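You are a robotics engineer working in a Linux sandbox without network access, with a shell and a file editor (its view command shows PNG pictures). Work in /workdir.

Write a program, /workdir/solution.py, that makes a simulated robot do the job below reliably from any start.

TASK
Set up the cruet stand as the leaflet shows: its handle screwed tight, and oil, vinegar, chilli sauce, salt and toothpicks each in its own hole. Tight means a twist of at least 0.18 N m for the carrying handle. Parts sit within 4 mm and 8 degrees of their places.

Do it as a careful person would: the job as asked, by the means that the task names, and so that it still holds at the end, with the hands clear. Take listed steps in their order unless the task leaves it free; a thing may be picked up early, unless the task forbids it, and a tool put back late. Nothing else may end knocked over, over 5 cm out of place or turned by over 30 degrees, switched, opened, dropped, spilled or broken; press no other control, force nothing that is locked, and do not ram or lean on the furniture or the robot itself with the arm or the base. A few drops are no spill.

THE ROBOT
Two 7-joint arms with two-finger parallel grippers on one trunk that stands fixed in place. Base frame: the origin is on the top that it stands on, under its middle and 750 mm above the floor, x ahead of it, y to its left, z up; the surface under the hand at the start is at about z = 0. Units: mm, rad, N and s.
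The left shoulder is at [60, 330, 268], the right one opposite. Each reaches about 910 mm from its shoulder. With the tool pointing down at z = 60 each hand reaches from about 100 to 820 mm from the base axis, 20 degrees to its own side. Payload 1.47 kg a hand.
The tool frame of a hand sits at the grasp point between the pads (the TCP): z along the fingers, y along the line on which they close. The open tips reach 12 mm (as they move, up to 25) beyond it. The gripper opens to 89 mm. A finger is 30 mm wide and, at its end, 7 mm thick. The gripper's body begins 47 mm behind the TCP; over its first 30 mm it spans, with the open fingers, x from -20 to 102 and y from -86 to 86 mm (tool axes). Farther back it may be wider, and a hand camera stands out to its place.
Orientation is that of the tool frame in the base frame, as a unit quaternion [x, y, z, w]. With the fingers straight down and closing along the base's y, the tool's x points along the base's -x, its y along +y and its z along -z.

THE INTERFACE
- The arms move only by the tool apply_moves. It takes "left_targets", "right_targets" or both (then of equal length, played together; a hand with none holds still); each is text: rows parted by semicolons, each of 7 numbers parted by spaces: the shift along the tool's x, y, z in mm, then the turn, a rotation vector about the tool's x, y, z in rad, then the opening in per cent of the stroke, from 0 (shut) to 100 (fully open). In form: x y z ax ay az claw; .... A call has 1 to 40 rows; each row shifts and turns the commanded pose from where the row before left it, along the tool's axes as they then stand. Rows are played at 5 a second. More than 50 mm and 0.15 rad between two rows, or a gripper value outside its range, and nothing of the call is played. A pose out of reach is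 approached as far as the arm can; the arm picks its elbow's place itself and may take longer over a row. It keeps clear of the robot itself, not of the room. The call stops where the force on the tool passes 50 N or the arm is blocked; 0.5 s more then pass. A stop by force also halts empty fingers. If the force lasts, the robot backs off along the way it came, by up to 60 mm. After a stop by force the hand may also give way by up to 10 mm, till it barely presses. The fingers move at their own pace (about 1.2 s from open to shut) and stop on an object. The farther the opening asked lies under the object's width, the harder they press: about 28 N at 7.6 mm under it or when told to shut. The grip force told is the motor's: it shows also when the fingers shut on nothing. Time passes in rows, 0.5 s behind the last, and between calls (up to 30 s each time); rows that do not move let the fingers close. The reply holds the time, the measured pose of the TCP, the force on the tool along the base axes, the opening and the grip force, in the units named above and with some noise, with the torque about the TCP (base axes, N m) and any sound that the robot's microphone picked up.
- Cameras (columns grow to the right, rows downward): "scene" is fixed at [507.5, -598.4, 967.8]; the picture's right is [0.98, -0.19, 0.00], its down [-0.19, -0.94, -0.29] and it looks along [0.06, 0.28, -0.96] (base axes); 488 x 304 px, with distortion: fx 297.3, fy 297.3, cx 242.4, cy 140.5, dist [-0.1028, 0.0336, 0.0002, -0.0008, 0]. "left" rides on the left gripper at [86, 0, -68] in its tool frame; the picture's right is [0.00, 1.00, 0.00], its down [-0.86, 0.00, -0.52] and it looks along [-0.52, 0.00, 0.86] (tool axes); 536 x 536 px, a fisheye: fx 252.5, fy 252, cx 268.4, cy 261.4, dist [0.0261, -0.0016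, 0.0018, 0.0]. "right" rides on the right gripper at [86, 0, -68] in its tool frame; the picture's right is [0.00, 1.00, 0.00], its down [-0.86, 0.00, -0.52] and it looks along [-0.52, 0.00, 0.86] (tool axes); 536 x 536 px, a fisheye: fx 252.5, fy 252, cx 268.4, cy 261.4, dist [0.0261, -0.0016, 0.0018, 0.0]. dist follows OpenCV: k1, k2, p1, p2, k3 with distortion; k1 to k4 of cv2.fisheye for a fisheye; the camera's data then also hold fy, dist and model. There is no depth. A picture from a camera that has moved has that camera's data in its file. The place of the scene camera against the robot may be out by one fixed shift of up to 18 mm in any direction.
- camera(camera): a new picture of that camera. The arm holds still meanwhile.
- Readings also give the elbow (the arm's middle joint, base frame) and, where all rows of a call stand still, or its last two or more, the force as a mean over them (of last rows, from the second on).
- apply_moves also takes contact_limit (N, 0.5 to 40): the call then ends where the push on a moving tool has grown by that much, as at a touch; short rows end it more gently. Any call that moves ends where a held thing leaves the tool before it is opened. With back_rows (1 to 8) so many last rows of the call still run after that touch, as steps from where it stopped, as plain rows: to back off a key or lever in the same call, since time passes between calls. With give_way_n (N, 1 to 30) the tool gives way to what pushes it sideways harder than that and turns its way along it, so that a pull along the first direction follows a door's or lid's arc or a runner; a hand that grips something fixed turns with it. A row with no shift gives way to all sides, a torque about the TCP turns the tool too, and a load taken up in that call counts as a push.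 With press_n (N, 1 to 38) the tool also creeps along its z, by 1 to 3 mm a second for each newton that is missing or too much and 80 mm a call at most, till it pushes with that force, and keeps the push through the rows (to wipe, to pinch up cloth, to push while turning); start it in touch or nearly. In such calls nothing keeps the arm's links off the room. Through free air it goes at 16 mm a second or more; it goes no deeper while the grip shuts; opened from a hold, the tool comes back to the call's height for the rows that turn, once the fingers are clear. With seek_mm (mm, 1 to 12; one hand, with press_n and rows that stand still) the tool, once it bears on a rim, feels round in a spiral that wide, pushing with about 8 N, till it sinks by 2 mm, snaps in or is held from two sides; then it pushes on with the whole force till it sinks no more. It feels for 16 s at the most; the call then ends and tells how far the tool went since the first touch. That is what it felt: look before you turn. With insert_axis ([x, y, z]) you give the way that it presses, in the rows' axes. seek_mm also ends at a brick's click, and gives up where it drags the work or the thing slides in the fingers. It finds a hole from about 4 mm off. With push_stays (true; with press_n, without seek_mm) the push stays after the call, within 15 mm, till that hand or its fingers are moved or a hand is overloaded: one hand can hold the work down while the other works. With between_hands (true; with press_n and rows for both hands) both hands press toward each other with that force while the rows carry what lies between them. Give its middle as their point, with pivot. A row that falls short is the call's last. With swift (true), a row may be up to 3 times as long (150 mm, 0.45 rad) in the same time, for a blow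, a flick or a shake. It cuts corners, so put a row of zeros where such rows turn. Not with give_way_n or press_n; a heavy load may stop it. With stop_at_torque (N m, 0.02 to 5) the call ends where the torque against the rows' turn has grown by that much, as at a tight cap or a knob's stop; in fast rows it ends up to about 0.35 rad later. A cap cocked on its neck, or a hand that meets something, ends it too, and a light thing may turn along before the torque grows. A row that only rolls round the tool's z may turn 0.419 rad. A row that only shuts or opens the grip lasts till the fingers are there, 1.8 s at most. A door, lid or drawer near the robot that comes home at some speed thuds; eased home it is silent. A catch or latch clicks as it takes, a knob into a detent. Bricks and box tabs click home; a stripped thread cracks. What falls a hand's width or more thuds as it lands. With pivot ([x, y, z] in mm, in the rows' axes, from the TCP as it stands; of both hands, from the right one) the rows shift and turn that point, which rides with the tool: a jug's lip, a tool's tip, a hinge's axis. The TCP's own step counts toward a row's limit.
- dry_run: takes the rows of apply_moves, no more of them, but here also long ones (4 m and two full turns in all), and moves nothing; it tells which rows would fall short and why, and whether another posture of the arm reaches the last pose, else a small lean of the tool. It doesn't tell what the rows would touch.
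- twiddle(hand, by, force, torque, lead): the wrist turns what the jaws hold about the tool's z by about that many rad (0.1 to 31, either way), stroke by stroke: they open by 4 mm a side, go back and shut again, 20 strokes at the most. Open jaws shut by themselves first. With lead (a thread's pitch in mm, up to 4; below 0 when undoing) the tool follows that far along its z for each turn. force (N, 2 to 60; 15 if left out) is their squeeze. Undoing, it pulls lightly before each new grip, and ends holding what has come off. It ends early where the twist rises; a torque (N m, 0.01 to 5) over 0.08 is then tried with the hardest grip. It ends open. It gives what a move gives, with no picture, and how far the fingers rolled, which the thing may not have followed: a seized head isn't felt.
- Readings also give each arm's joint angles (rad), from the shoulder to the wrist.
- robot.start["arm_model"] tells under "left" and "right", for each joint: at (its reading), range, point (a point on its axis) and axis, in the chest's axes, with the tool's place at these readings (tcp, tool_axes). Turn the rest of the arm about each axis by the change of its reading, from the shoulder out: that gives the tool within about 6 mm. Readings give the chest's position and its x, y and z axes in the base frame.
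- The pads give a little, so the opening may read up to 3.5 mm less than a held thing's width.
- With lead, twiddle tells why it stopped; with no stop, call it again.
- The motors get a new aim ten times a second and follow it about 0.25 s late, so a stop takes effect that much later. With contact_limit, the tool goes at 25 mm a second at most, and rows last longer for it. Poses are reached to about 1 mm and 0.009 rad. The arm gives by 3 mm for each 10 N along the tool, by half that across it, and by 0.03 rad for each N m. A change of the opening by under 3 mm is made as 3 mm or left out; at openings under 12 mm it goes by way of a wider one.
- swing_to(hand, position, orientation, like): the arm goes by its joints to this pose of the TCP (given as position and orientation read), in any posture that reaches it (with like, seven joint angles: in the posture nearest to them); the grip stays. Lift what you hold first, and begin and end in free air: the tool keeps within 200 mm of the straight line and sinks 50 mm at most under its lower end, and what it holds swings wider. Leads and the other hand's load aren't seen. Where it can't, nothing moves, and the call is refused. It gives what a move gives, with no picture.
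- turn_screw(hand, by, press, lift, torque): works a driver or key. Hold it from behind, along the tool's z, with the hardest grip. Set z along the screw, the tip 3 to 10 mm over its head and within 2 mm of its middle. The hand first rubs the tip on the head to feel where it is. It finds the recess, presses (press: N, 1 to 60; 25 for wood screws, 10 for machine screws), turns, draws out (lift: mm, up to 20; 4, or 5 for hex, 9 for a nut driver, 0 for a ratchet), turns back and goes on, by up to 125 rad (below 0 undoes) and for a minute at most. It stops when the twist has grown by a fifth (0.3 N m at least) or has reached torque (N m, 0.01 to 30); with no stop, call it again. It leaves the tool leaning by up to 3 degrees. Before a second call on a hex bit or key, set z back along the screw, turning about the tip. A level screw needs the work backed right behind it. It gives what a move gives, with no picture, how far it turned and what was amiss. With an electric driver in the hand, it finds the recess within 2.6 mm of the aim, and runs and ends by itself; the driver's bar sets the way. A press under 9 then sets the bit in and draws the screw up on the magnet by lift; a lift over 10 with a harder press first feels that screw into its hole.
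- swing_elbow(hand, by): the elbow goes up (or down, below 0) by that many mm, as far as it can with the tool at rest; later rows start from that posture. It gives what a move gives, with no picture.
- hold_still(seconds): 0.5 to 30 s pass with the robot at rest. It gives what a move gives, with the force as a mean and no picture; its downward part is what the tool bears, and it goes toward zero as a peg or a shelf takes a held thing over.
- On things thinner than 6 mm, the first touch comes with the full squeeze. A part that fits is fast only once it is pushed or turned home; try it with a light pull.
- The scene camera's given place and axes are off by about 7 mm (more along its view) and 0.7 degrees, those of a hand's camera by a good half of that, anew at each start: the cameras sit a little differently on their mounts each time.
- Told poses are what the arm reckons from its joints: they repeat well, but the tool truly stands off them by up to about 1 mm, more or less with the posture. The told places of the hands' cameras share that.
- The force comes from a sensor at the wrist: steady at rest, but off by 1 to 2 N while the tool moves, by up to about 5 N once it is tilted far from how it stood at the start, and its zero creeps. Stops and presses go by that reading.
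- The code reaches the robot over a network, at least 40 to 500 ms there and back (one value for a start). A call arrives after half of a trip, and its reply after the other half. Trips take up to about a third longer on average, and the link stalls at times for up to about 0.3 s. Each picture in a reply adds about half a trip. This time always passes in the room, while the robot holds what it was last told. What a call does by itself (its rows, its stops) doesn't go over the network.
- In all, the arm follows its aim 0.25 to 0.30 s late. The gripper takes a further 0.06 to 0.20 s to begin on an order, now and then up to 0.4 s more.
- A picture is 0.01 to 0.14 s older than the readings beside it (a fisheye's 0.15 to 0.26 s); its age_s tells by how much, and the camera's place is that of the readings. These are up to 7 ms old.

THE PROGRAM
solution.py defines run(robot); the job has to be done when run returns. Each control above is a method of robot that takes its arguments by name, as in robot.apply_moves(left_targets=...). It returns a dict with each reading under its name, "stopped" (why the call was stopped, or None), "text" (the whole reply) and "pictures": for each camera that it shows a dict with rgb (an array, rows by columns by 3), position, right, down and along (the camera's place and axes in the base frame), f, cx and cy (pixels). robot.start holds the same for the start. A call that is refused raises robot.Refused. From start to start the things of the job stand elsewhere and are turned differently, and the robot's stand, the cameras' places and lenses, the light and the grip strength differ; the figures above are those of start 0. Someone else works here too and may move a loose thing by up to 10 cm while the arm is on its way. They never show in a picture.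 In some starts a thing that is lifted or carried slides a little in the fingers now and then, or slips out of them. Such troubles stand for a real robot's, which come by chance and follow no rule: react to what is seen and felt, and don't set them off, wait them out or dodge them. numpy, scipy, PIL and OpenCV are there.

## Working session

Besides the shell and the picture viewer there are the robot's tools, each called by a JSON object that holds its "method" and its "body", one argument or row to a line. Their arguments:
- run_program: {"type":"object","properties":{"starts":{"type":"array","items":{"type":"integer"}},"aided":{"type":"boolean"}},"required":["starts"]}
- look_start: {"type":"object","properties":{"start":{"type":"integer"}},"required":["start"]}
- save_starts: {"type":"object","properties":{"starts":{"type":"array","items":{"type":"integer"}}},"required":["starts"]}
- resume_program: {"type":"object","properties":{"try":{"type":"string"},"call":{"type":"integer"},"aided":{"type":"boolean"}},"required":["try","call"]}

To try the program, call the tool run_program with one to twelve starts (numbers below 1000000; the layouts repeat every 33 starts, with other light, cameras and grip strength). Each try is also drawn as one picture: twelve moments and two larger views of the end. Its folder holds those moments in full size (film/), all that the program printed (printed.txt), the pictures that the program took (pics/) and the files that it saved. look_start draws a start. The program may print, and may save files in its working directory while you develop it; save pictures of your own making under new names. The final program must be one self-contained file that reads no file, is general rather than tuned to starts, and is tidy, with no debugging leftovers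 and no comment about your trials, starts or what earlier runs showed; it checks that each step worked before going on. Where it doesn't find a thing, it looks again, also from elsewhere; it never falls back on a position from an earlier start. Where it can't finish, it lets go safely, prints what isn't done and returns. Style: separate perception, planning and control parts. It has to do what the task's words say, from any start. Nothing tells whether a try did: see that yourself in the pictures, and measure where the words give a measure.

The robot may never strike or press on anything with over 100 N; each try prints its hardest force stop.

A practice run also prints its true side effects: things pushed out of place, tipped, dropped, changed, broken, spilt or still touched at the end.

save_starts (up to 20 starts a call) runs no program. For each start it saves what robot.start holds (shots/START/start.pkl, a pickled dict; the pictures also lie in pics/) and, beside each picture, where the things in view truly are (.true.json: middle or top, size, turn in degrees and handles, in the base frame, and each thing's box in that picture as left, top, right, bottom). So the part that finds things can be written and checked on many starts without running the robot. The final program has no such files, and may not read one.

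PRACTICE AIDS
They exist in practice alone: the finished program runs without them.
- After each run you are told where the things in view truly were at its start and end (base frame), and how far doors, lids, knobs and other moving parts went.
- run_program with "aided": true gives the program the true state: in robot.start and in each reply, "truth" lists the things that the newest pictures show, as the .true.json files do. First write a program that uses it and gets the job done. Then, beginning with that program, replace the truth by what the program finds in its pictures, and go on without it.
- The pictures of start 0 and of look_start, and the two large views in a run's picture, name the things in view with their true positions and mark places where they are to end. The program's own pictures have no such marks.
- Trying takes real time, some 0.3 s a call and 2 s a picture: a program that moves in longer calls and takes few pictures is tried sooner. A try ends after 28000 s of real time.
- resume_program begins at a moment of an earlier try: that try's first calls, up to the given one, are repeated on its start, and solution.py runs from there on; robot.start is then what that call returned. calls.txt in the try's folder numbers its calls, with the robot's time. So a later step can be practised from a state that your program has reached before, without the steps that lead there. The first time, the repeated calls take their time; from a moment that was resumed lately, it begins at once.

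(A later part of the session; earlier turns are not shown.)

```bash
cd /workdir; ls; ls dev src; wc -l src/*; cat dev/build.sh; cat src/10_models.py
```

```text
dev
pics
runs
shots
solution.py
src
start0
tmp
dev:
armview.py
base.py
boss.py
build.sh
cam.py
colours.py
ctx.sh
dbg1.py
dbg2.py
dbg3.py
det1.py
det2.py
e1.py
e2.py
e3.py
e4.py
e5.py
e6.py
e7.py
e8.py
ed.py
geo.py
gridv.py
kin.py
leaf0.py
leaf1.py
leaf2.py
maps.py
mont.py
moved.py
only_survey.py
prof.py
replay.py
sim.py
stub.py
supstat.py
trace.py
unwrap.py
zoom.py

src:
10_models.py
20_perception.py
22_fit.py
24_detect.py
30_planning.py
40_control.py
45_worker.py
50_job.py
  368 src/10_models.py
  142 src/20_perception.py
  134 src/22_fit.py
  226 src/24_detect.py
  288 src/30_planning.py
  105 src/40_control.py
  281 src/45_worker.py
  122 src/50_job.py
 1666 total
#!/bin/bash
# build.sh [dev files...]  -> solution.py ; always also tmp/lib.py (pure)
cd /workdir; cat src/*.py > tmp/lib.py; cat tmp/lib.py "$@" > solution.py
"""Sets up the cruet stand as its leaflet shows: plate onto the base, handle screwed
tight, then oil and vinegar, then toothpicks, salt and chilli sauce into their holes.

The file has five parts: models, perception, planning, control, and the job itself.
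Lengths are in mm and angles in rad; a pose is a 4 x 4 matrix in the robot's base frame.
"""
from collections import namedtuple
from contextlib import suppress
from functools import partial

import cv2
import numpy as np
from scipy.sparse.csgraph import dijkstra
from scipy.spatial import cKDTree
from scipy.spatial.transform import Rotation

# ======================================================================================
# MODELS: poses, the shapes of the things, the shape and joints of the robot
# ======================================================================================

X, Y, Z = np.eye(3)


def pose(position=(0, 0, 0), turn=(0, 0, 0)):
    """Pose, or stack of poses, from positions and rotation vectors."""
    position, turn = np.broadcast_arrays(np.asarray(position, float), np.asarray(turn, float))
    result = np.zeros(position.shape[:-1] + (4, 4))
    rotation = Rotation.from_rotvec(turn.reshape(-1, 3).copy()).as_matrix()
    result[..., :3, :3] = rotation.reshape(position.shape[:-1] + (3, 3))
    result[..., :3, 3] = position
    result[..., 3, 3] = 1
    return result


def spin(angle, axis=Z):
    return pose(turn=np.multiply.outer(angle, axis))


def raised(frame, height):
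    return pose(np.multiply.outer(height, Z)) @ frame


def inverse(frame):
    return np.linalg.inv(frame)


def place_of(frame):
    return frame[..., :3, 3]


def turn_of(frame):
    flat = Rotation.from_matrix(frame[..., :3, :3].reshape(-1, 3, 3)).as_rotvec()
    return flat.reshape(frame.shape[:-2] + (3,))


def heading(vector):
    return np.arctan2(vector[..., 1], vector[..., 0])


def lean_of(frame):
    """Angle between a frame's z and the vertical."""
    return np.arccos(np.clip(frame[..., 2, 2], -1, 1))


def is_lying(frame):
    return lean_of(frame) > 0.8


def transform(frame, points):
    return np.asarray(points, float) @ np.swapaxes(frame[..., :3, :3], -1, -2) + frame[..., None, :3, 3]


def length(vectors):
    return np.sqrt(np.sum(np.square(vectors), axis=-1))


def wrapped(angle, period=2 * np.pi):
    return (angle + period / 2) % period - period / 2


def grid(*axes):
    return np.stack(np.meshgrid(*axes, indexing="ij"), -1).reshape(-1, len(axes))


def beads(start, end, radius, spacing):
    """Balls (x, y, z, radius) in a row."""
    count = int(np.ceil(length(np.subtract(end, start)) / spacing)) + 1
    return np.c_[np.linspace(start, end, count), np.full(count, radius)]


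SPINS = spin(np.radians(np.arange(0, 360, 15)))


class Shape:
    """A union of boxes and turned parts, with upright bores.

    boxes: (low corner, high corner); turned: (x, y, [(z, radius), ...]), with an entry for
    every ring that shows, a label's edges too; bores: (x, y, radius, z of the rim).
    """

    def __init__(self, boxes=(), turned=(), bores=()):
        self.boxes = [np.array(box, float) for box in boxes]
        self.turned = [(np.array([x, y], float), np.array(profile, float)) for x, y, profile in turned]
        self.bores = bores
        self.round = not boxes
        corners = self.boxes + [np.array([[*(axis - p[:, 1].max()), p[0, 0]], [*(axis + p[:, 1].max()), p[-1, 0]]])
                                for axis, p in self.turned]
        self.low, self.high = np.min(np.vstack(corners), axis=0), np.max(np.vstack(corners), axis=0)
        self.middle = (self.low + self.high) / 2
        self.radius, self.height = self.high[0], self.high[2]
        self._sharp = self._sharp_edges()
        self.balls = self._balls()

    def distance(self, points, reach=60.0):
        """Signed distance of points from the surface, counted up to reach."""
        result = np.full(points.shape[:-1], reach)
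        near = np.all((points > self.low - reach) & (points < self.high + reach), axis=-1)
        points = points[near]
        best = np.full(len(points), reach)
        for low, high in self.boxes:
            best = np.minimum(best, self._corner(np.maximum(low - points, points - high)))
        for axis, profile in self.turned:
            out, z = length(points[:, :2] - axis), points[:, 2]
            for (z0, r0), (z1, r1) in zip(profile, profile[1:]):
                if z1 > z0:
                    beyond = np.c_[out - np.interp(z, (z0, z1), (r0, r1)), np.maximum(z0 - z, z - z1)]
                    best = np.minimum(best, self._corner(beyond))
        for x, y, radius, _ in self.bores:
            best = np.maximum(best, radius - length(points[:, :2] - (x, y)))
        result[near] = best
        return result

    def outline(self, eye):
        """Points and directions of every edge and contour, hidden or not, as seen from eye."""
        pieces = [self._sharp]
        for axis, profile in self.turned:
            toward = eye[:2] - axis
            for (z0, r0), (z1, r1) in zip(profile, profile[1:]):
                if z1 - z0 < 3:
                    continue
                cosine = (r0 + (r1 - r0) / (z1 - z0) * (eye[2] - z0)) / (length(toward) + 1e-6)
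                if abs(cosine) < 0.9:
                    for angle in heading(toward) + np.array([-1, 1]) * np.arccos(cosine):
                        out = np.array([np.cos(angle), np.sin(angle)])
                        pieces.append(self._line([*(axis + r0 * out), z0], [*(axis + r1 * out), z1], 4))
        edges = np.vstack(pieces)
        return edges[:, :3], edges[:, 3:]

    @staticmethod
    def _corner(beyond):
        return length(np.maximum(beyond, 0)) + np.minimum(beyond.max(axis=-1), 0)

    @staticmethod
    def _line(start, end, spacing):
        along = np.subtract(end, start)
        count = max(int(length(along) / spacing), 1)
        steps = (np.arange(count)[:, None] + 0.5) / count
        return np.c_[start + steps * along, np.tile(along / length(along), (count, 1))]

    @staticmethod
    def _circle(x, y, radius, z):
        angle = np.linspace(0, 2 * np.pi, int(6 + 1.4 * radius), endpoint=False)
        cos, sin, zero = np.cos(angle), np.sin(angle), 0 * angle
        return np.c_[x + radius * cos, y + radius * sin, z + zero, -sin, cos, zero]

    def _sharp_edges(self):
        segments = []
        for low, high in self.boxes:
            corners = grid(*zip(low, high))
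            segments += [(a, b) for a in corners for b in corners if np.sum(b > a) == 1 and np.all(b >= a)]
        pieces = [self._line(a, b, 7) for a, b in segments]
        pieces += [self._circle(*axis, radius, z) for axis, profile in self.turned for z, radius in profile]
        return np.vstack(pieces + [self._circle(*bore) for bore in self.bores])

    def _balls(self):
        """Balls that fill the shape, to check it for collisions while it is carried."""
        if self.round:
            profile = self.turned[0][1]
            z = np.linspace(self.radius, self.height - 8, 9)
            return np.c_[0 * z, 0 * z, z, np.interp(z, profile[:, 0], profile[:, 1])]
        low, high = self.boxes[0]
        radius = (high[2] - low[2]) / 2
        sheet = grid(*[np.linspace(low[i] + radius, high[i] - radius, count) for i, count in enumerate((11, 7))])
        return np.c_[sheet, np.full((len(sheet), 2), radius)]


TABLE, LEAFLET, BASE, PLATE, HANDLE = "table", "leaflet", "base", "plate", "handle"
OIL, VINEGAR, CHILLI, SALT, TOOTHPICKS = "oil", "vinegar", "chilli sauce", "salt", "toothpicks"
CONDIMENTS = (OIL, VINEGAR, TOOTHPICKS, SALT, CHILLI)  # in the leaflet's order

# The leaflet's plan: where each condiment's hole lies in the plate, and its radius.
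HOLES = {OIL: (-52, 24, 23.7), VINEGAR: (52, 24, 23.7), SALT: (-56, -32, 18.2),
         CHILLI: (0, -36, 17.7), TOOTHPICKS: (56, -32, 15.3)}
FLOOR_TOP, WALL_TOP, STUD_TOP = 14.0, 42.0, 74.0
PLATE_THICKNESS, BOSS_TOP = 8.0, 20.0
LEAFLET_LEAN = 0.5

# Where each part belongs: the plate on the base, and all others on the plate.
SEATS = {PLATE: pose(WALL_TOP * Z) @ SPINS[::12], HANDLE: pose(BOSS_TOP * Z) @ SPINS} \
    | {name: pose((*HOLES[name][:2], FLOOR_TOP - WALL_TOP)) @ SPINS for name in CONDIMENTS}

CRUET = Shape(turned=[(0, 0, [(1.5, 22.2), (38, 22.5), (69.3, 22.5), (98, 9), (108.5, 9), (108.5, 10.8),
                              (123.8, 10.8)])])
SHAPES = {
    BASE: Shape(boxes=[((-99.5, -60, 0), (99.5, 60, 12)), ((87.5, -55, 12), (99, 55, 41.3)),
                       ((-99, -55, 12), (-87.5, 55, 41.3))],
                turned=[(0, 0, [(12, 8.8), (41, 8.8), (41, 3.4), (73.5, 3.4)]),
                        (-93, 0, [(41.3, 2.1), (49.5, 2.1)]), (93, 0, [(41.3, 2.1), (49.5, 2.1)])]),
    PLATE: Shape(boxes=[((-100, -60, 0), (100, 60, 8))], turned=[(0, 0, [(8, 11.8), (20, 11.8)])],
                 bores=[(*hole, 8) for hole in HOLES.values()] + [(-93, 0, 3.7, 8), (93, 0, 3.7, 8), (0, 0, 5.3, 20)]),
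    HANDLE: Shape(turned=[(0, 0, [(0, 13.8), (16.3, 13.8), (16.3, 4.6), (75, 4.6), (81.5, 13.7), (104, 13.7),
                                  (110, 7)])]),
    OIL: CRUET,
    VINEGAR: CRUET,
    CHILLI: Shape(turned=[(0, 0, [(1.7, 16.3), (28.9, 16.6), (52.7, 16.6), (74.7, 9), (82.5, 9), (82.5, 10.8),
                                  (93.6, 10.8)])]),
    SALT: Shape(turned=[(0, 0, [(1.8, 16.9), (40, 17.1), (58, 17), (66, 17), (70, 12)])]),
    TOOTHPICKS: Shape(turned=[(0, 0, [(1.7, 14), (46, 14.2), (62, 14.2), (72, 14), (76.2, 9)])]),
    LEAFLET: Shape(boxes=[((-210, 0, -5), (210, 299, 0)), ((-150, 40, -110), (150, 170, 0))]),
}


def lying(name, x, y, direction):
    """Pose of a round thing on its side, with its middle over (x, y) and its top toward direction."""
    shape = SHAPES[name]
    return pose((x, y, shape.radius), direction * Z) @ spin(np.pi / 2, Y) @ pose(-shape.middle)


def middle_of(name, frame):
    return transform(frame, [SHAPES[name].middle])[..., 0, :]


def balls_of(name, frame):
    balls = SHAPES[name].balls
    return np.c_[transform(frame, balls[:, :3]), balls[:, 3]]


def shift(name, before, after):
    """How far the farthest part of a thing has moved between two poses."""
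    points = SHAPES[name].balls[:, :3]
    return length(transform(after, points) - transform(before, points)).max()


FULL_OPENING = 89.0
POINTING_DOWN = spin(np.pi, Y)
CAMERA_MOUNT = pose((86, 0, -68), -0.5435 * Y)


def fingertip(opening):
    """How far the tips reach past the TCP: the fingers swing on 55 mm links."""
    return np.sqrt(55.0 ** 2 - (opening / 2 - 9.0) ** 2) - 30.0


def hand_balls(opening):
    """Balls that fill the gripper, its camera and its fingers, in the tool frame."""
    pad, tip = opening / 2, fingertip(opening)
    finger = [beads((-12, pad + 3.5, tip - 3.7), (12, pad + 3.5, tip - 3.7), 4, 6),
              beads((0, pad + 13, tip - 48), (0, pad + 36, tip - 72), 13, 12)]
    finger += [beads((-10, pad + 6.5, tip - back), (10, pad + 6.5, tip - back), 6.5, 10) for back in (13, 22, 31, 40)]
    finger = np.vstack(finger)
    return np.vstack([finger, finger * (1, -1, 1, 1),
                      beads((-10, -41, -59), (-10, 41, -59), 13, 14), beads((17, -41, -59), (17, 41, -59), 13, 14),
                      beads((3, -28, -85), (3, 28, -85), 28, 19), beads((3, -22, -115), (3, 22, -115), 33, 22),
                      beads((0, -14, -145), (0, 14, -145), 37, 28), beads((0, -15, -170), (0, 15, -170), 40, 30),
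                      beads((-45, 0, -92), (-45, 0, -110), 21, 18), beads((45, 0, -116), (68, 0, -100), 11, 12),
                      [(90, 0, -83, 24)]])


class ArmModel:
    """Joints and bulk of one arm; all methods take stacks of postures."""

    # (link, start, end, radius), from the shoulder of the right arm when it stands straight up.
    CAPSULES = [(0, (0, 0, -268), (0, 0, 0), 50), (2, (0, 78, 0), (0, 78, 120), 52), (2, (0, 40, 135), (0, 0, 135), 50),
                (3, (0, 0, 175), (0, 0, 230), 46), (3, (52, 25, 293), (52, -20, 293), 48),
                (4, (52, -62, 293), (-25, -45, 380), 46), (4, (-25, -10, 380), (-25, 0, 490), 47),
                (5, (-25, -20, 530), (-25, -65, 580), 34), (5, (-25, -62, 610), (-25, -62, 640), 38),
                (6, (-25, 10, 635), (-101, 0, 625), 48), (6, (-101, 0, 660), (-101, 0, 700), 42)]

    def __init__(self, start, side):
        told = start["arm_model"][side]
        chest = pose(start["chest position"])
        chest[:3, :3] = np.transpose(start["chest axes"])
        self.outward = 1.0 if side == "left" else -1.0
        self.limits = np.array(told["range"], float)
        self.points = transform(chest, told["point"])
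        self.axes = np.array(told["axis"]) @ chest[:3, :3].T
        self.axes /= length(self.axes)[:, None]
        self.shoulder = self.points[0].copy()
        tool = pose(told["tcp"])
        tool[:3, :3] = Rotation.from_matrix(np.transpose(told["tool_axes"])).as_matrix()
        upright = self._links(-np.array(told["at"]))
        self.points = transform(upright[:7], self.points[:, None])[:, 0]
        self.axes = np.einsum("jab,jb->ja", upright[:7, :3, :3], self.axes)
        self.upright_tool = upright[7] @ chest @ tool
        self.senses = np.sign(self.axes.sum(axis=1))  # upright, the axes lie along z and y by turns
        rows = [(link, beads(a, b, radius, 35)) for link, a, b, radius in self.CAPSULES]
        self.ball_link = np.concatenate([[link] * len(balls) for link, balls in rows])
        balls = np.vstack([balls for _, balls in rows])
        self.ball_centres, self.ball_radii = balls[:, :3] * (1, -self.outward, 1) + self.shoulder, balls[:, 3]

    def _links(self, joints):
        steps = pose(turn=joints[..., None] * self.axes)
        steps[..., :3, 3] = self.points - np.einsum("...jab,jb->...ja", steps[..., :3, :3], self.points)
        links = [np.broadcast_to(np.eye(4), joints.shape[:-1] + (4, 4))]
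        for joint in range(7):
            links.append(links[-1] @ steps[..., joint, :, :])
        return np.stack(links, axis=-3)

    def tool(self, joints):
        return self._links(joints)[..., 7, :, :] @ self.upright_tool

    def centres(self, joints):
        """Centres of the balls that fill the arm."""
        links = self._links(joints)[..., self.ball_link, :, :]
        return np.einsum("...kab,kb->...ka", links[..., :3, :3], self.ball_centres) + place_of(links)

    def solve(self, targets, joints, rounds=40):
        """Postures near the given ones that reach the targets, and whether they do."""
        scale = 300.0
        joints = np.array(np.broadcast_to(joints, targets.shape[:-2] + (7,)))
        for _ in range(rounds):
            links = self._links(joints)
            tool = links[..., 7, :, :] @ self.upright_tool
            error = np.concatenate([(place_of(targets) - place_of(tool)) / scale, turn_of(targets @ inverse(tool))], -1)
            reached = length(error) < 2e-3
            if reached.all():
                break
            axes = np.einsum("...jab,jb->...ja", links[..., :7, :3, :3], self.axes)
            points = np.einsum("...jab,jb->...ja", links[..., :7, :3, :3], self.points) + links[..., :7, :3, 3]
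            slope = np.concatenate([np.cross(axes, place_of(tool)[..., None, :] - points) / scale, axes], -1)
            gram = np.swapaxes(slope, -1, -2) @ slope + 2e-3 * np.eye(6)
            step = (slope @ np.linalg.solve(gram, error[..., None]))[..., 0]
            joints += step / np.maximum(1, length(step) / 0.6)[..., None]
        return joints, reached

    def slack(self, joints):
        """Distance of the tightest joint from its end."""
        return np.minimum(joints - self.limits[:, 0], self.limits[:, 1] - joints).min(axis=-1)

    @staticmethod
    def awkwardness(joints):
        """Grows toward a stretched elbow, a straight wrist and a far twisted forearm."""
        return 8 * np.exp((0.5 - joints[..., 3]) / 0.2) + 5 * np.exp(-np.abs(joints[..., 5]) / 0.25) \
            + 0.3 * joints[..., 4] ** 2

    def guesses(self, targets):
        """Rough postures for each target, with the elbow swung round and the shoulder either way."""
        wrist = place_of(targets) - 200 * targets[:, :3, 2] - self.shoulder
        joints = np.tile([0, -0.2, 0, 2.0, 0, 0, 0], (len(targets), 1))
        joints[:, 0] = self.senses[0] * heading(wrist)
        joints = self.solve(targets, self._aimed(joints, targets), 6)[0]
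        swivels = np.linspace(-1.4, 1.4, 9)[:, None] * (wrist / length(wrist)[:, None])[:, None]
        shoulder = self._angles(pose(turn=swivels) @ self._links(joints)[:, None, 3], 0)
        shoulder = np.concatenate([shoulder, wrapped(shoulder * (1, -1, 1) + (np.pi, 0, np.pi))], axis=1)
        joints = np.repeat(joints[:, None], shoulder.shape[1], axis=1)
        joints[..., :3] = shoulder
        return self._aimed(joints, targets[:, None])

    def _aimed(self, joints, targets):
        """The postures with the wrist set so that the tool is turned like the targets."""
        forearm = self._links(joints)[..., 4, :, :]
        return np.concatenate([joints[..., :4], self._angles(inverse(forearm) @ targets @ inverse(self.upright_tool), 4)], -1)

    def _angles(self, frame, first):
        """Angles by which three joints in a row give a frame's turn."""
        senses = self.senses[first:first + 3]
        bend = senses[1] * frame[..., :2, 2], -senses[1] * frame[..., 2, :2]
        return np.stack([senses[0] * heading(bend[0]), lean_of(frame), -senses[2] * heading(bend[1])], axis=-1)
```

```bash
cd /workdir; cat src/30_planning.py
```

```text
# ======================================================================================
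# PLANNING: grasps, viewpoints, postures and routes that keep clear of everything
# ======================================================================================

UNSEEN_HEIGHT = 135.0  # no loose thing on the table is taller
TRAVEL_HEIGHT = 180.0  # of the TCP, where it turns from going across to going down

# Where along its axis a thing is pinched when it stands, and where when it lies.
PINCH_HEIGHTS = {PLATE: ([22], []), HANDLE: ([94], [93, 48, 36, 60, 8]), OIL: ([112], [55]), VINEGAR: ([112], [55]),
                 CHILLI: ([88], [40]), SALT: ([60], [44]), TOOTHPICKS: ([64], [48])}

Grasp = namedtuple("Grasp", "handicap tool width")  # tool: its pose in the thing's frame
Load = namedtuple("Load", "name grip")  # grip: the thing's pose in the tool frame
Option = namedtuple("Option", "cost index way joints")  # joints: the posture at the way's first pose
Transfer = namedtuple("Transfer", "cost pick opening")


def grasps(name, lies):
    """Ways to pinch a thing, the best first. With no pitch the hand comes from the thing's top."""
    shape = SHAPES[name]
    if lies:
        pitches = [45, 32, 58, 70, 82, 92, 105, 120, 135]
    else:
        pitches = [0, 12, 24, 36, 48] if name in CONDIMENTS else [0]
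    found = []
    for rank, height in enumerate(PINCH_HEIGHTS[name][int(lies)]):
        width = 2 * np.interp(height, *shape.turned[0][1].T)
        for pitch in np.radians(sorted({*pitches, *np.negative(pitches)})):
            slant = np.cos(pitch) * np.sign(pitch)
            pinch = (10.5 * slant, 0, fingertip(width) - shape.radius / 2) if lies else (0, 0, fingertip(width) - 12)
            tool = pose(height * Z) @ POINTING_DOWN @ spin(pitch, Y) @ pose(np.negative(pinch))
            if not lies or width > shape.radius or abs(slant) < 0.6:  # on the stem, the thick ends are in the way
                found.append(Grasp(6 * abs(abs(pitch) - np.radians(pitches[0])) + rank, tool, width))
    return sorted(found, key=lambda grasp: grasp.handicap)


def grasp_turns(name):
    """Turns about a thing's axis at which it may be pinched. The plate's boss holds still only on its eight flats."""
    return spin(np.radians(np.arange(22.5, 360, 45))) if name == PLATE else SPINS


def release_opening(load):
    """How far the fingers open to let go of a load and to pass its top."""
    profile = SHAPES[load.name].turned[0][1]
    passed = profile[:, 0] > min(inverse(load.grip)[2, 3] - 25, profile[-2, 0] - 1)
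    return 2 * profile[passed, 1].max() + 12


def downward(targets, least_drop):
    """Ways straight down to each target, as a few poses from the top to the target."""
    drop = np.maximum(least_drop, TRAVEL_HEIGHT - targets[:, 2, 3])
    return raised(targets[:, None], np.multiply.outer(drop, [1, 0.7, 0.45, 0.25, 0.1, 0]))


def viewpoints(target, distances, slants, bearings):
    """Tool poses from which the hand camera looks at a point, slanted from straight down."""
    distance, slant, bearing = grid(distances, slants, bearings).T
    camera = pose(target) @ spin(bearing) @ POINTING_DOWN @ spin(-slant, Y) @ pose(np.multiply.outer(distance, -Z))
    return camera @ spin(-0.12, Y) @ inverse(CAMERA_MOUNT)


def risk(gap, scale=8.0):
    return np.where(gap < 0, np.inf, 12 * np.exp(-np.maximum(gap, 0) / scale))


class Room:
    """What is known to stand around the robot."""

    def __init__(self, things):
        self.things = things
        self.uncertain = True  # if so, anything may stand anywhere on the table
        self.ground = None  # places that are known to be on the table

    def distance(self, points, ignore=()):
        result = length(points[..., :2]) - 45  # the trunk
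        if TABLE not in ignore:
            result = np.minimum(result, points[..., 2] - (UNSEEN_HEIGHT if self.uncertain else 0))
        for name, frame in self.things.items():
            if name not in ignore:
                margin = 12 if name == LEAFLET else 0
                result = np.minimum(result, SHAPES[name].distance(transform(inverse(frame), points), 100.0) - margin)
        return result

    def free_seats(self, name, near, attitudes):
        """The roomiest places on the table for a round thing in one of the attitudes, in all its turns."""
        between = self.ground[:, None] + np.multiply.outer([0.2, 0.35, 0.5], self.ground - self.ground[:, None])
        spots = pose(np.vstack([near * (1, 1, 0), between.reshape(-1, 3)]))
        seats = (spots[:, None] @ attitudes).reshape(-1, 4, 4)
        axes = transform(seats, np.outer([0.1, 0.5, 1.0, 1.6], SHAPES[name].height * Z))
        room = self.distance(axes, (name, TABLE)).min(axis=1) - SHAPES[name].radius
        remote = 0.04 * length(axes[:, 1] - near) + 0.07 * length(axes[:, 1] - self.ground.mean(axis=0))
        chosen = []
        for index in np.argsort(remote - np.minimum(room, 65)):
            if len(chosen) < 4 and room[index] > 8 and np.all(length(axes[chosen, 2] - axes[index, 2]) > 60):
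                chosen.append(index)
        return (seats[chosen, None] @ SPINS).reshape(-1, 4, 4)


class Planner:
    """Plans for one arm, while the other one rests."""

    def __init__(self, model, room):
        self.model, self.room = model, room
        self.other_arm = None
        self.outer_limit = np.inf
        self.first_range = model.limits[0].copy()
        self.random = np.random.default_rng(0)

    def avoid(self, balls):
        self.other_arm = cKDTree(balls[:, :3])

    def confine(self, joints):
        """Limits the first joint to the range in which the shoulder's bulge passes the leaflet."""
        bulge = np.argmax(self.model.ball_link == 2)
        for end, limit in enumerate(self.first_range):
            postures = np.linspace(joints, np.r_[limit, joints[1:]], 100)
            gap = self.room.distance(self.model.centres(postures)[:, bulge], (TABLE,)) - self.model.ball_radii[bulge]
            blocked = gap < min(gap[0] - 1, 5)
            self.model.limits[0, end] = postures[np.argmax(blocked), 0] if blocked.any() else limit

    def _gap(self, centres, radii, ignore=()):
        distance = np.minimum(self.room.distance(centres, ignore), centres[..., 0] + 250)
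        distance = np.minimum(distance, self.outer_limit - self.model.outward * centres[..., 1])
        distance = np.minimum(distance, self.other_arm.query(centres, distance_upper_bound=160)[0] - 55)
        return (distance - radii).min(axis=-1)

    def hand_gap(self, tools, opening, ignore=()):
        balls = hand_balls(opening)
        return self._gap(transform(tools, balls[:, :3]), balls[:, 3], ignore)

    def load_gap(self, tools, load, ignore=()):
        balls = SHAPES[load.name].balls
        return self._gap(transform(tools @ load.grip, balls[:, :3]), balls[:, 3], (load.name, *ignore))

    def arm_gap(self, joints, load=None):
        """Least distance of the arm's links from the room and from each other."""
        link, radii = self.model.ball_link, self.model.ball_radii
        centres = self.model.centres(joints)
        gap = self._gap(centres[..., link > 0, :], radii[link > 0], (load.name,) if load else ()) - 5
        hand = hand_balls(FULL_OPENING / 2)
        hand = hand[(hand[:, 3] > 20) | (hand[:, 3] < 5)]
        if load:
            hand = np.vstack([hand, balls_of(*load)[::2]])
        pairs = [(transform(self.model.tool(joints), hand[:, :3]), hand[:, 3], link < 5),
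                 (centres[..., link > 4, :], radii[link > 4], link < 3)]
        for near, near_radii, far in pairs:
            apart = length(near[..., None, :] - centres[..., None, far, :]) - near_radii[:, None] - radii[far]
            gap = np.minimum(gap, apart.min(axis=(-1, -2)) + 5)
        return gap

    def options(self, ways, costs, joints, load=None, keep=16):
        """The ways that the arm can follow, each with its postures, cheapest first."""
        chosen = np.argsort(costs)[:keep]
        chosen = chosen[np.isfinite(costs[chosen])]
        if not len(chosen):
            return []
        guesses = self.model.guesses(ways[chosen, 0])
        guesses = np.concatenate([guesses, np.broadcast_to(joints, (len(chosen), 1, 7))], axis=1)
        index = np.repeat(chosen, guesses.shape[1])
        guesses = guesses.reshape(-1, 7)
        hopeful = self.model.slack(guesses) > -0.2
        index = index[hopeful]
        posture, reached = self.model.solve(ways[index, 0], guesses[hopeful], 20)
        usable = reached & (self.model.slack(wrapped(posture)) > 0)
        first, index = wrapped(posture)[usable], index[usable]
        if not len(index):
            return []
        posture, reached, gap, slack = first, True, np.inf, np.inf
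        for stage in range(ways.shape[1]):
            posture, arrived = self.model.solve(ways[index, stage], posture, 12)
            reached &= arrived
            gap = np.minimum(gap, self.arm_gap(posture, load))
            slack = np.minimum(slack, self.model.slack(posture))
        cost = costs[index] + risk(gap, 12) + risk(slack - 0.06, 0.12) + 0.5 * self.travel(joints, first)
        cost = np.where(reached, cost + self.model.awkwardness(posture), np.inf)
        return [Option(cost[i], index[i], ways[index[i]], first[i]) for i in np.argsort(cost) if np.isfinite(cost[i])]

    @staticmethod
    def travel(start, end):
        return length((end - start) * (1, 1, 0.8, 0.8, 0.4, 0.4, 0.25))

    def stations(self, tools, joints, opening, load=None, costs=0.0):
        """Options for standing in free air at one of these poses."""
        gap = self.hand_gap(tools, opening, (load.name,) if load else ())
        if load:
            gap = np.minimum(gap, self.load_gap(tools, load))
            costs = costs + 20 * np.maximum(lean_of(tools @ load.grip) - 0.4, 0)
        return self.options(tools[:, None], costs + risk(gap - 15, 15), joints, load, keep=40)

    def picks(self, name, targets, opening, joints):
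        ways = downward(targets, 70)
        beside = self.hand_gap(ways, opening, (name, TABLE)).min(axis=1)
        touch = np.minimum(self.hand_gap(ways, opening).min(axis=1), self.hand_gap(targets, 30, self.room.things) - 1)
        load = Load(name, inverse(targets[0]) @ self.room.things[name])
        return self.options(ways, risk(beside - 2) + np.where(touch > 0.3, 0, np.inf), joints, load)

    def landings(self, load, seats, margin):
        """The ways down that put the load on the seats, and how cramped each is for the hand."""
        ways = downward(seats @ inverse(load.grip), 95)
        beside = self.hand_gap(ways, release_opening(load), (load.name, TABLE)).min(axis=1)
        touch = self.hand_gap(ways[:, -1], release_opening(load), (load.name,))
        return ways, risk(beside - 1 - margin) + np.where(touch > margin, 0, np.inf)

    def placings(self, load, seats, joints, margin=0.3):
        return self.options(*self.landings(load, seats, margin), joints, load)

    def transfers(self, name, seats, joints):
        """Ways to pick a thing up so that it can be put on one of the seats, cheapest first."""
        frame = self.room.things[name]
        found = []
        for grasp in grasps(name, is_lying(frame)):
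            if any(transfer.cost < grasp.handicap + 6 for transfer in found):
                break
            targets = frame @ grasp_turns(name) @ grasp.tool
            onward = {}
            for spare, cramped in ((30, 0), (18, 2), (11, 5)):
                picks = self.picks(name, targets, grasp.width + spare, joints)
                for pick in picks[:60]:
                    key = None if SHAPES[name].round else pick.index
                    if key not in onward:
                        load = Load(name, inverse(targets[pick.index]) @ frame)
                        placings = self.placings(load, seats, pick.joints, margin=1.5)
                        onward[key] = placings[0].cost if placings else np.inf
                    cost = pick.cost + onward[key] + cramped + grasp.handicap
                    if np.isfinite(cost):
                        found.append(Transfer(cost, pick, grasp.width + spare))
                if picks and picks[0].cost < 5:
                    break
        return sorted(found, key=lambda transfer: transfer.cost)

    def route(self, start, goal, opening, load=None):
        """Postures to swing through from start to goal, or None."""
        ignore = (load.name,) if load else ()
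        lean = lean_of(self.model.tool(np.array([start, goal])) @ load.grip).max() if load else 0

        def gaps(joints):
            tools = self.model.tool(joints)
            gap = np.minimum(self.arm_gap(joints, load), self.hand_gap(tools, opening, ignore))
            if load:
                tipped = (lean_of(tools @ load.grip) > lean + 0.3) & (lean < 0.6)
                gap = np.where(tipped, -100, np.minimum(gap, self.load_gap(tools, load)))
            return gap

        def clear(joints, margin):
            needed = np.minimum(*[gap - 3 + 40 * self.travel(joints, end) for gap, end in zip(at_ends, (start, goal))])
            return gaps(joints) >= np.minimum(margin, needed)

        def passable(a, b, margin):
            return clear(np.linspace(a, b, int(self.travel(a, b) / 0.035) + 3), margin).all()

        at_ends = gaps(np.array([start, goal]))
        if passable(start, goal, 25):
            return [goal]
        for margin, scatter in ((25, 0.5), (18, 1.0), (8, 1.0), (3, 1.3)):
            between = self._postures_between(start, goal, scatter)
            nodes = np.vstack([start, goal, between[clear(between, margin + 3)]])
            edges = self.travel(nodes[:, None], nodes) ** 1.3 + 0.25
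            checked = set()
            for _ in range(150):
                before = dijkstra(edges, indices=0, return_predecessors=True)[1]
                if before[1] < 0:
                    break
                path = [1]
                while path[0] != 0:
                    path.insert(0, before[path[0]])
                for a, b in set(zip(path, path[1:])) - checked:
                    if not passable(nodes[a], nodes[b], margin):
                        edges[a, b] = edges[b, a] = 0
                        break
                    checked.add((a, b))
                else:
                    return list(nodes[path[1:]])
        return None

    def _postures_between(self, start, goal, scatter, count=120):
        share = np.clip(self.random.uniform(-0.25, 1.25, (count, 1)), 0, 1)
        first, last = self.model.tool(np.array([start, goal]))
        joints = start + share * (goal - start)
        tools = self.model.tool(joints)
        upright = (1 - share) * first[:3, 2] + share * last[:3, 2]
        tools = pose(turn=np.cross(tools[:, :3, 2], upright) * (lean_of(first @ inverse(last)) < 0.3)) @ tools
        tools[:, :3, 3] = place_of(self.model.tool(joints)) + scatter * self.random.normal(size=(count, 3)) * (60, 60, 0)
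        tools[:, 2, 3] = first[2, 3] + share[:, 0] * (last[2, 3] - first[2, 3]) + self.random.uniform(0, 220 * scatter, count)
        nudge = scatter * self.random.normal(size=(count, 1)) * (0.7, 0, -0.7, 0, 0, 0, 0)
        joints, reached = self.model.solve(tools, joints + nudge)
        return joints[reached & (self.model.slack(joints) > 0.05)]
```

```bash
cd /workdir; cat src/40_control.py src/45_worker.py
```

```text
# ======================================================================================
# CONTROL: one arm, its gripper and its camera
# ======================================================================================

class Setback(Exception):
    """A step didn't work; a fresh look and another go may mend it."""


class BadGrip(Setback):
    """The load has to be put down and taken anew."""


class Arm:
    def __init__(self, robot, side):
        self.robot, self.side = robot, side
        self.model = ArmModel(robot.start, side)
        self.opening = FULL_OPENING
        self._read(robot.start)

    def _read(self, reply):
        def reading(name):
            return np.array(reply[f"{self.side}_{name}"], float)

        self.tool = pose(reading("position"), Rotation.from_quat(reading("orientation")).as_rotvec())
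        self.joints, self.width = reading("joint angles"), float(reading("width"))
        self.torque, self.stopped = reading("torque"), reply.get("stopped")

    def balls(self):
        hand = hand_balls(self.width)
        return np.vstack([np.c_[self.model.centres(self.joints), self.model.ball_radii],
                          np.c_[transform(self.tool, hand[:, :3]), hand[:, 3]]])

    def _targets(self, steps):
        claw = np.clip(100 * self.opening / FULL_OPENING, 0, 100)
        rows = [" ".join(f"{value:.5f}" for value in (*place_of(step), *turn_of(step), claw)) for step in steps]
        return {f"{self.side}_targets": ";".join(rows)}

    def _play(self, steps, **options):
        self._read(self.robot.apply_moves(**self._targets(steps), **options))

    def _straight(self, target, stride, turn):
        """Equal steps along a straight line from the tool's pose to the target."""
        change = inverse(self.tool) @ target
        count = np.clip(np.ceil(max(length(place_of(change)) / stride, length(turn_of(change)) / turn)), 1, 40)
        share = np.linspace(0, 1, int(count) + 1)[:, None]
        path = pose(share * place_of(change), share * turn_of(change))
        return inverse(path[:-1]) @ path[1:]

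    def can_glide(self, target):
        return "fall short" not in self.robot.dry_run(**self._targets(self._straight(target, 25, 0.1)))["text"]

    def glide(self, target, stride=20.0, turn=0.1, **options):
        """Moves the tool in a straight line."""
        self._play(self._straight(target, stride, turn), **options)

    def feel_down(self, target, enough):
        """Lowers the tool toward the target until something bears it, or until it stops near enough.

        A brief rub on the way doesn't end the move.
        """
        for _ in range(6):
            height = self.tool[2, 3]
            self.glide(target, stride=2.5, contact_limit=4)
            if self.tool[2, 3] < target[2, 3] + enough or self.tool[2, 3] > height - 1.5:
                return

    def stay(self, rows, **options):
        self._play([np.eye(4)] * rows, **options)

    def swing(self, joints):
        """Goes straight in joint space, in short swings; tells whether it got there."""
        pieces = int(np.ceil(np.max(np.abs(joints - self.joints) / (0.9, 0.6, 0.9, 0.7, 1.2, 1.0, 2.5))))
        for posture in np.linspace(self.joints, joints, pieces + 1)[1:]:
            tool = self.model.tool(posture)
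            try:
                self._read(self.robot.swing_to(hand=self.side, position=place_of(tool).tolist(), like=posture.tolist(),
                                               orientation=Rotation.from_matrix(tool[:3, :3]).as_quat().tolist()))
            except self.robot.Refused:
                return False
            if self.stopped or np.max(np.abs(self.joints - posture)) > 0.25:
                return False
        return True

    def set_opening(self, opening):
        if opening != self.opening:
            self.opening = opening
            self.stay(1)

    @property
    def roll(self):
        """Turn of the last joint about the tool's z."""
        return self.model.senses[6] * self.joints[6]

    def roll_by(self, angle, step, **options):
        count = int(np.ceil(abs(angle) / step)) or 1
        self._play([spin(angle / count)] * count, **options)

    def settle(self):
        self._read(self.robot.hold_still(seconds=0.5))

    def picture(self):
        self.settle()
        return self.robot.camera(camera=self.side)["pictures"][self.side]


# Viewpoints as (along the leaflet, ahead of it, turn of the hand): the usual round, and a wider one.
SURVEYS = ([(260, 230, 0.3), (0, 300, 1.2), (-240, 220, 2.0), (-150, 280, 3.6), (220, 280, 3.0)],
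           [(380, 120, 1.5), (300, 400, 0.5), (0, 420, 0.0), (-320, 340, 0.6), (-340, 60, 1.3), (0, 120, 2.5)])


class Worker:
    """Looks, picks and places with the arm on whose side the things are."""

    def __init__(self, robot):
        self.robot = robot
        self.arms = {side: Arm(robot, side) for side in ("left", "right")}
        self.tracker = Tracker()
        self.things = self.tracker.things
        self.room = Room(self.things)
        self.needs_survey = True
        self.arm = self.planner = None
        self.load = self.origin = None  # what is in the fingers, and the pose that it was taken from

    # ---- getting about

    def use(self, side):
        self.arm = self.arms[side]
        self.planner = Planner(self.arm.model, self.room)
        self.planner.confine(self.arm.joints)
        self.planner.avoid(next(arm for arm in self.arms.values() if arm is not self.arm).balls())

    def travel(self, options):
        """Goes to the head of the first way that can be reached and followed; returns its option."""
        failed = []
        for option in options:
            if len(failed) < 8 and all(length((option.joints - other)[:3]) > 0.5 for other in failed):
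                route = self.planner.route(self.arm.joints, option.joints, self.arm.width, self.load)
                arrived = route is not None and all(self.swing(posture) for posture in route)
                if arrived and (len(option.way) == 1 or self.arm.can_glide(option.way[-1])):
                    return option
                failed.append(option.joints)
        raise self.upset("no clear way was found")

    def swing(self, posture):
        arrived = self.arm.swing(posture)
        self.check_load()
        return arrived

    def glide(self, target, **options):
        self.arm.glide(target, **options)
        self.check_load()
        if length(place_of(self.arm.tool) - place_of(target)) > 3.5:
            raise self.upset("the hand was stopped on its way")

    def rise(self):
        height = max(TRAVEL_HEIGHT - self.arm.tool[2, 3], 0)
        if self.load:
            height = max(height, UNSEEN_HEIGHT + 20 - (self.arm.tool @ self.load.grip)[2, 3])
        if height > 5:
            self.arm.glide(raised(self.arm.tool, height), contact_limit=10)
            self.check_load()

    # ---- looking

    def view_of(self, picture, *more_balls):
        balls = np.vstack([arm.balls() for arm in self.arms.values()] + list(more_balls))
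        return View(picture, balls, self.tracker.mount_error)

    def view(self, past_load=False):
        picture = self.arm.picture()
        self.check_load()
        if past_load and self.load:
            return self.view_of(picture, balls_of(self.load.name, self.things[self.load.name]))
        return self.view_of(picture)

    def view_from(self, target, distance, slant, turn):
        """A picture of a point, from as near the wanted viewpoint as the arm can get."""
        wanted = distance, slant, heading(target - self.arm.model.shoulder) + self.arm.model.outward * turn
        offsets = [0, 60, 130], [0, -0.25, 0.25], np.radians([0, -30, 30, -60, 60, -100, 100, -140, 140, 180])
        tools = viewpoints(target, *[value + np.array(offset) for value, offset in zip(wanted, offsets)])
        costs = np.abs(grid(*offsets)) @ (0.04, 5, 4)
        self.travel(self.planner.stations(tools, self.arm.joints, self.arm.width, self.load, costs))
        return self.view(past_load=True)

    def views_of_stand(self):
        """Close pictures from three sides."""
        stand = self.tracker.stand
        target, distance = place_of(self.things[stand]) + 20 * Z, 230 if stand == BASE else 270
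        return [self.view_from(target, distance, 0.45, turn) for turn in (3.6, 1.8, 0)]

    def prepare(self):
        """Finds the leaflet, which faces the work, and moves the other arm out of the way."""
        views = [self.view_of(picture) for picture in self.robot.start["pictures"].values()]
        for _ in range(4):
            leaflet = find_leaflet(views)
            if leaflet is not None:
                break
            for arm in self.arms.values():
                arm.glide(raised(arm.tool, max(380 - arm.tool[2, 3], 0)), contact_limit=5)
                arm.roll_by(wrapped(arm.roll + 1.7, 5.6) - arm.roll, 0.3)
                views.append(self.view_of(arm.picture()))
        else:
            raise Setback("the leaflet is nowhere to be seen")
        self.things[LEAFLET] = leaflet
        side, idle = ("left", "right") if leaflet[1, 2] > 0 else ("right", "left")
        self.use(idle)
        self.planner.outer_limit = 600
        spots = pose(grid([330, 400], self.arm.model.outward * np.array([260, 330]), [430]))
        parks = (spots[:, None] @ SPINS[::3] @ POINTING_DOWN).reshape(-1, 4, 4)
        self.travel(self.planner.stations(parks, self.arm.joints, self.arm.width))
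        self.use(side)

    def survey(self):
        """Finds all things anew. Those that aren't seen anywhere drop out of self.things."""
        self.room.uncertain = True
        views = []
        for viewpoints_of_round in SURVEYS:
            for along, ahead, turn in viewpoints_of_round:
                target = self.tracker.before_leaflet([self.arm.model.outward * along], [ahead])[0]
                views.append(self.view_from(target, 430, 0.3, turn))
            missing = self.tracker.find_all(views, self.load and self.load.name)
            if not missing:
                break
        self.planner.confine(self.arm.joints)
        if self.tracker.stand in missing:
            raise Setback(f"the {self.tracker.stand} is nowhere to be seen")
        if self.room.ground is None:
            self.room.ground = np.array([middle_of(name, frame) * (1, 1, 0)
                                         for name, frame in self.things.items() if name != LEAFLET])
        self.room.uncertain = False
        if self.tracker.stand == BASE:
            views += self.views_of_stand()
            self.expect(views[-1:], BASE)
            frames = {name: frame for name, frame in self.things.items() if name != LEAFLET}
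            self.things.update({name: seen.frame for name, seen in self.tracker.calibrate(views, frames).items()})
        self.needs_survey = False

    def upset(self, what):
        """A setback after which the room has to be surveyed again."""
        self.needs_survey = True
        return Setback(what)

    def expect(self, views, name, within=10.0):
        """Measures a thing where it was seen last."""
        before = self.things[name]
        seen = self.tracker.confirm(views, name, resting(name, before, 4))
        if not seen or shift(name, before, self.things[name]) > within:
            raise self.upset(f"the {name} is no longer where it was")

    def look(self, name=None):
        """Measures the load in the fingers and the named thing, and sees that the others are still there."""
        view = self.view()
        held = self.load and self.load.name
        if held:
            if not self.tracker.confirm([view], held, pinched(self.things[held], self.arm.tool)):
                raise BadGrip(f"the {held} has shifted too far in the fingers")
            self.load = Load(held, inverse(self.arm.tool) @ self.things[held])
        if name:
            self.expect([view], name)
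        for other in self.tracker.loose() if held != PLATE else ():
            if other in self.things and other not in (name, held) and self.tracker.is_gone(view, other):
                raise self.upset(f"the {other} is no longer where it was")

    def verify(self, name):
        """Sees that a part sits in its place, from here or else from other sides."""
        for look in (lambda: [self.view()], self.views_of_stand):
            views = look()
            if self.tracker.confirm(views, PLATE, resting(PLATE, self.things[PLATE], 4)) \
                    and self.tracker.sits_in_place(views, name):
                return
        if name != PLATE:
            self.tracker.assembled.remove(name)
        raise self.upset(f"the {name} isn't seen in its place")

    # ---- handling

    def check_load(self):
        if self.load:
            name = self.load.name
            self.things[name] = self.arm.tool @ self.load.grip
            if self.arm.width < 3:
                self.load = None
                del self.things[name]
                raise self.upset(f"the {name} is not in the fingers")

    def take_hold(self, name, *choices):
        """Grips a thing by sight, so that it can go to one of the seats of the first workable choice."""
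        transfers = next(filter(None, (self.planner.transfers(name, seats, self.arm.joints) for seats in choices)), [])
        option = self.travel([transfer.pick for transfer in transfers])
        self.arm.set_opening(next(transfer.opening for transfer in transfers if transfer.pick is option))
        grip = inverse(option.way[-1]) @ self.things[name]
        self.look(name)
        self.glide(raised(self.things[name] @ inverse(grip), 45), contact_limit=6)
        self.look(name)
        self.glide(self.things[name] @ inverse(grip), contact_limit=4)
        self.origin = self.things[name]
        self.arm.set_opening(0)
        self.load = Load(name, inverse(self.arm.tool) @ self.things[name])
        self.check_load()
        return option.way

    def pick_up(self, name, *choices):
        way = self.take_hold(name, *choices)
        self.glide(raised(self.arm.tool, way[0, 2, 3] - way[-1, 2, 3]), stride=12)
        self.look()

    def carry(self, *choices):
        """Takes the load to above one of the seats of the first workable choice; returns that seat."""
        for seats in choices:
            placings = self.planner.placings(self.load, seats, self.arm.joints)
            if placings:
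                return seats[self.travel(placings).index]
        raise BadGrip(f"the {self.load.name} can't be put down as it is held")

    def hover(self, seat, height):
        """Brings the load to a height above a seat, if the hand has room there as the load now sits in it."""
        if not np.isfinite(self.planner.landings(self.load, seat[None], margin=-1)[1][0]):
            raise Setback(f"the {self.load.name} has slid in the fingers")
        self.glide(raised(seat, height) @ inverse(self.load.grip), contact_limit=6)

    def lower(self, seat):
        """Lowers the load until it is borne; returns how far above the seat it then is."""
        self.arm.feel_down(raised(seat, -8) @ inverse(self.load.grip), enough=9.5)
        self.check_load()
        return self.things[self.load.name][2, 3] - seat[2, 3]

    def let_go(self):
        load, self.load = self.load, None
        self.arm.set_opening(release_opening(load))
        self.arm.glide(raised(self.arm.tool, max(70, TRAVEL_HEIGHT - self.arm.tool[2, 3])), contact_limit=8)

    def table_seats(self, name, near):
        """Where a thing may be put on the table: standing if it can be, else lying."""
        if name == PLATE:
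            return []
        toward = heading(self.arm.model.shoulder - self.room.ground.mean(axis=0))
        attitudes = [np.eye(4)], [lying(name, 0, 0, toward + turn) for turn in (-0.9, 0, 0.9)]
        return [self.room.free_seats(name, middle_of(name, near), attitude) for attitude in attitudes]

    def set_down(self, blind=False):
        """Puts the load on the table, at a free place or else where it came from."""
        name = self.load.name
        seat = self.carry(*self.table_seats(name, self.origin), *raised(self.origin, [[0], [3], [7]]))
        for _ in range(0 if blind else 2):
            self.look()
            self.hover(seat, 15)
        if self.lower(seat) > 10:
            raise self.upset(f"something is in the way of the {name}")
        self.let_go()
        self.things[name] = seat

    def insert(self, rim):
        """Lowers the load into the stand, which it enters at the height rim above its seat.

        Returns the seat and how far above it the load has stopped.
        """
        stand = self.tracker.stand
        seat = inverse(self.things[stand]) @ self.carry(self.things[stand] @ SEATS[self.load.name])
        for _ in range(2):
            self.look(stand if stand == PLATE else None)  # the plate in the hand hides the base
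            self.hover(self.things[stand] @ seat, rim + 8)
        seat = self.things[stand] @ seat
        return seat, self.lower(seat)

    # ---- mending

    def recover(self, trouble):
        """Gets clear after a setback, and rid of a load that is badly held or blocks the view."""
        self.rise()
        if self.load and (isinstance(trouble, BadGrip) or self.load.name == PLATE):
            self.needs_survey = True
            self.room.uncertain = False
            self.set_down(blind=True)

    def leave_off(self):
        """Frees the hand without dropping anything, and lifts it clear."""
        if self.load:
            with suppress(Setback, self.robot.Refused):
                self.recover(BadGrip())
        if self.load:
            self.arm.feel_down(raised(self.arm.tool, -self.arm.tool[2, 3]), enough=0)
            self.let_go()
        if self.arm:
            self.rise()
```

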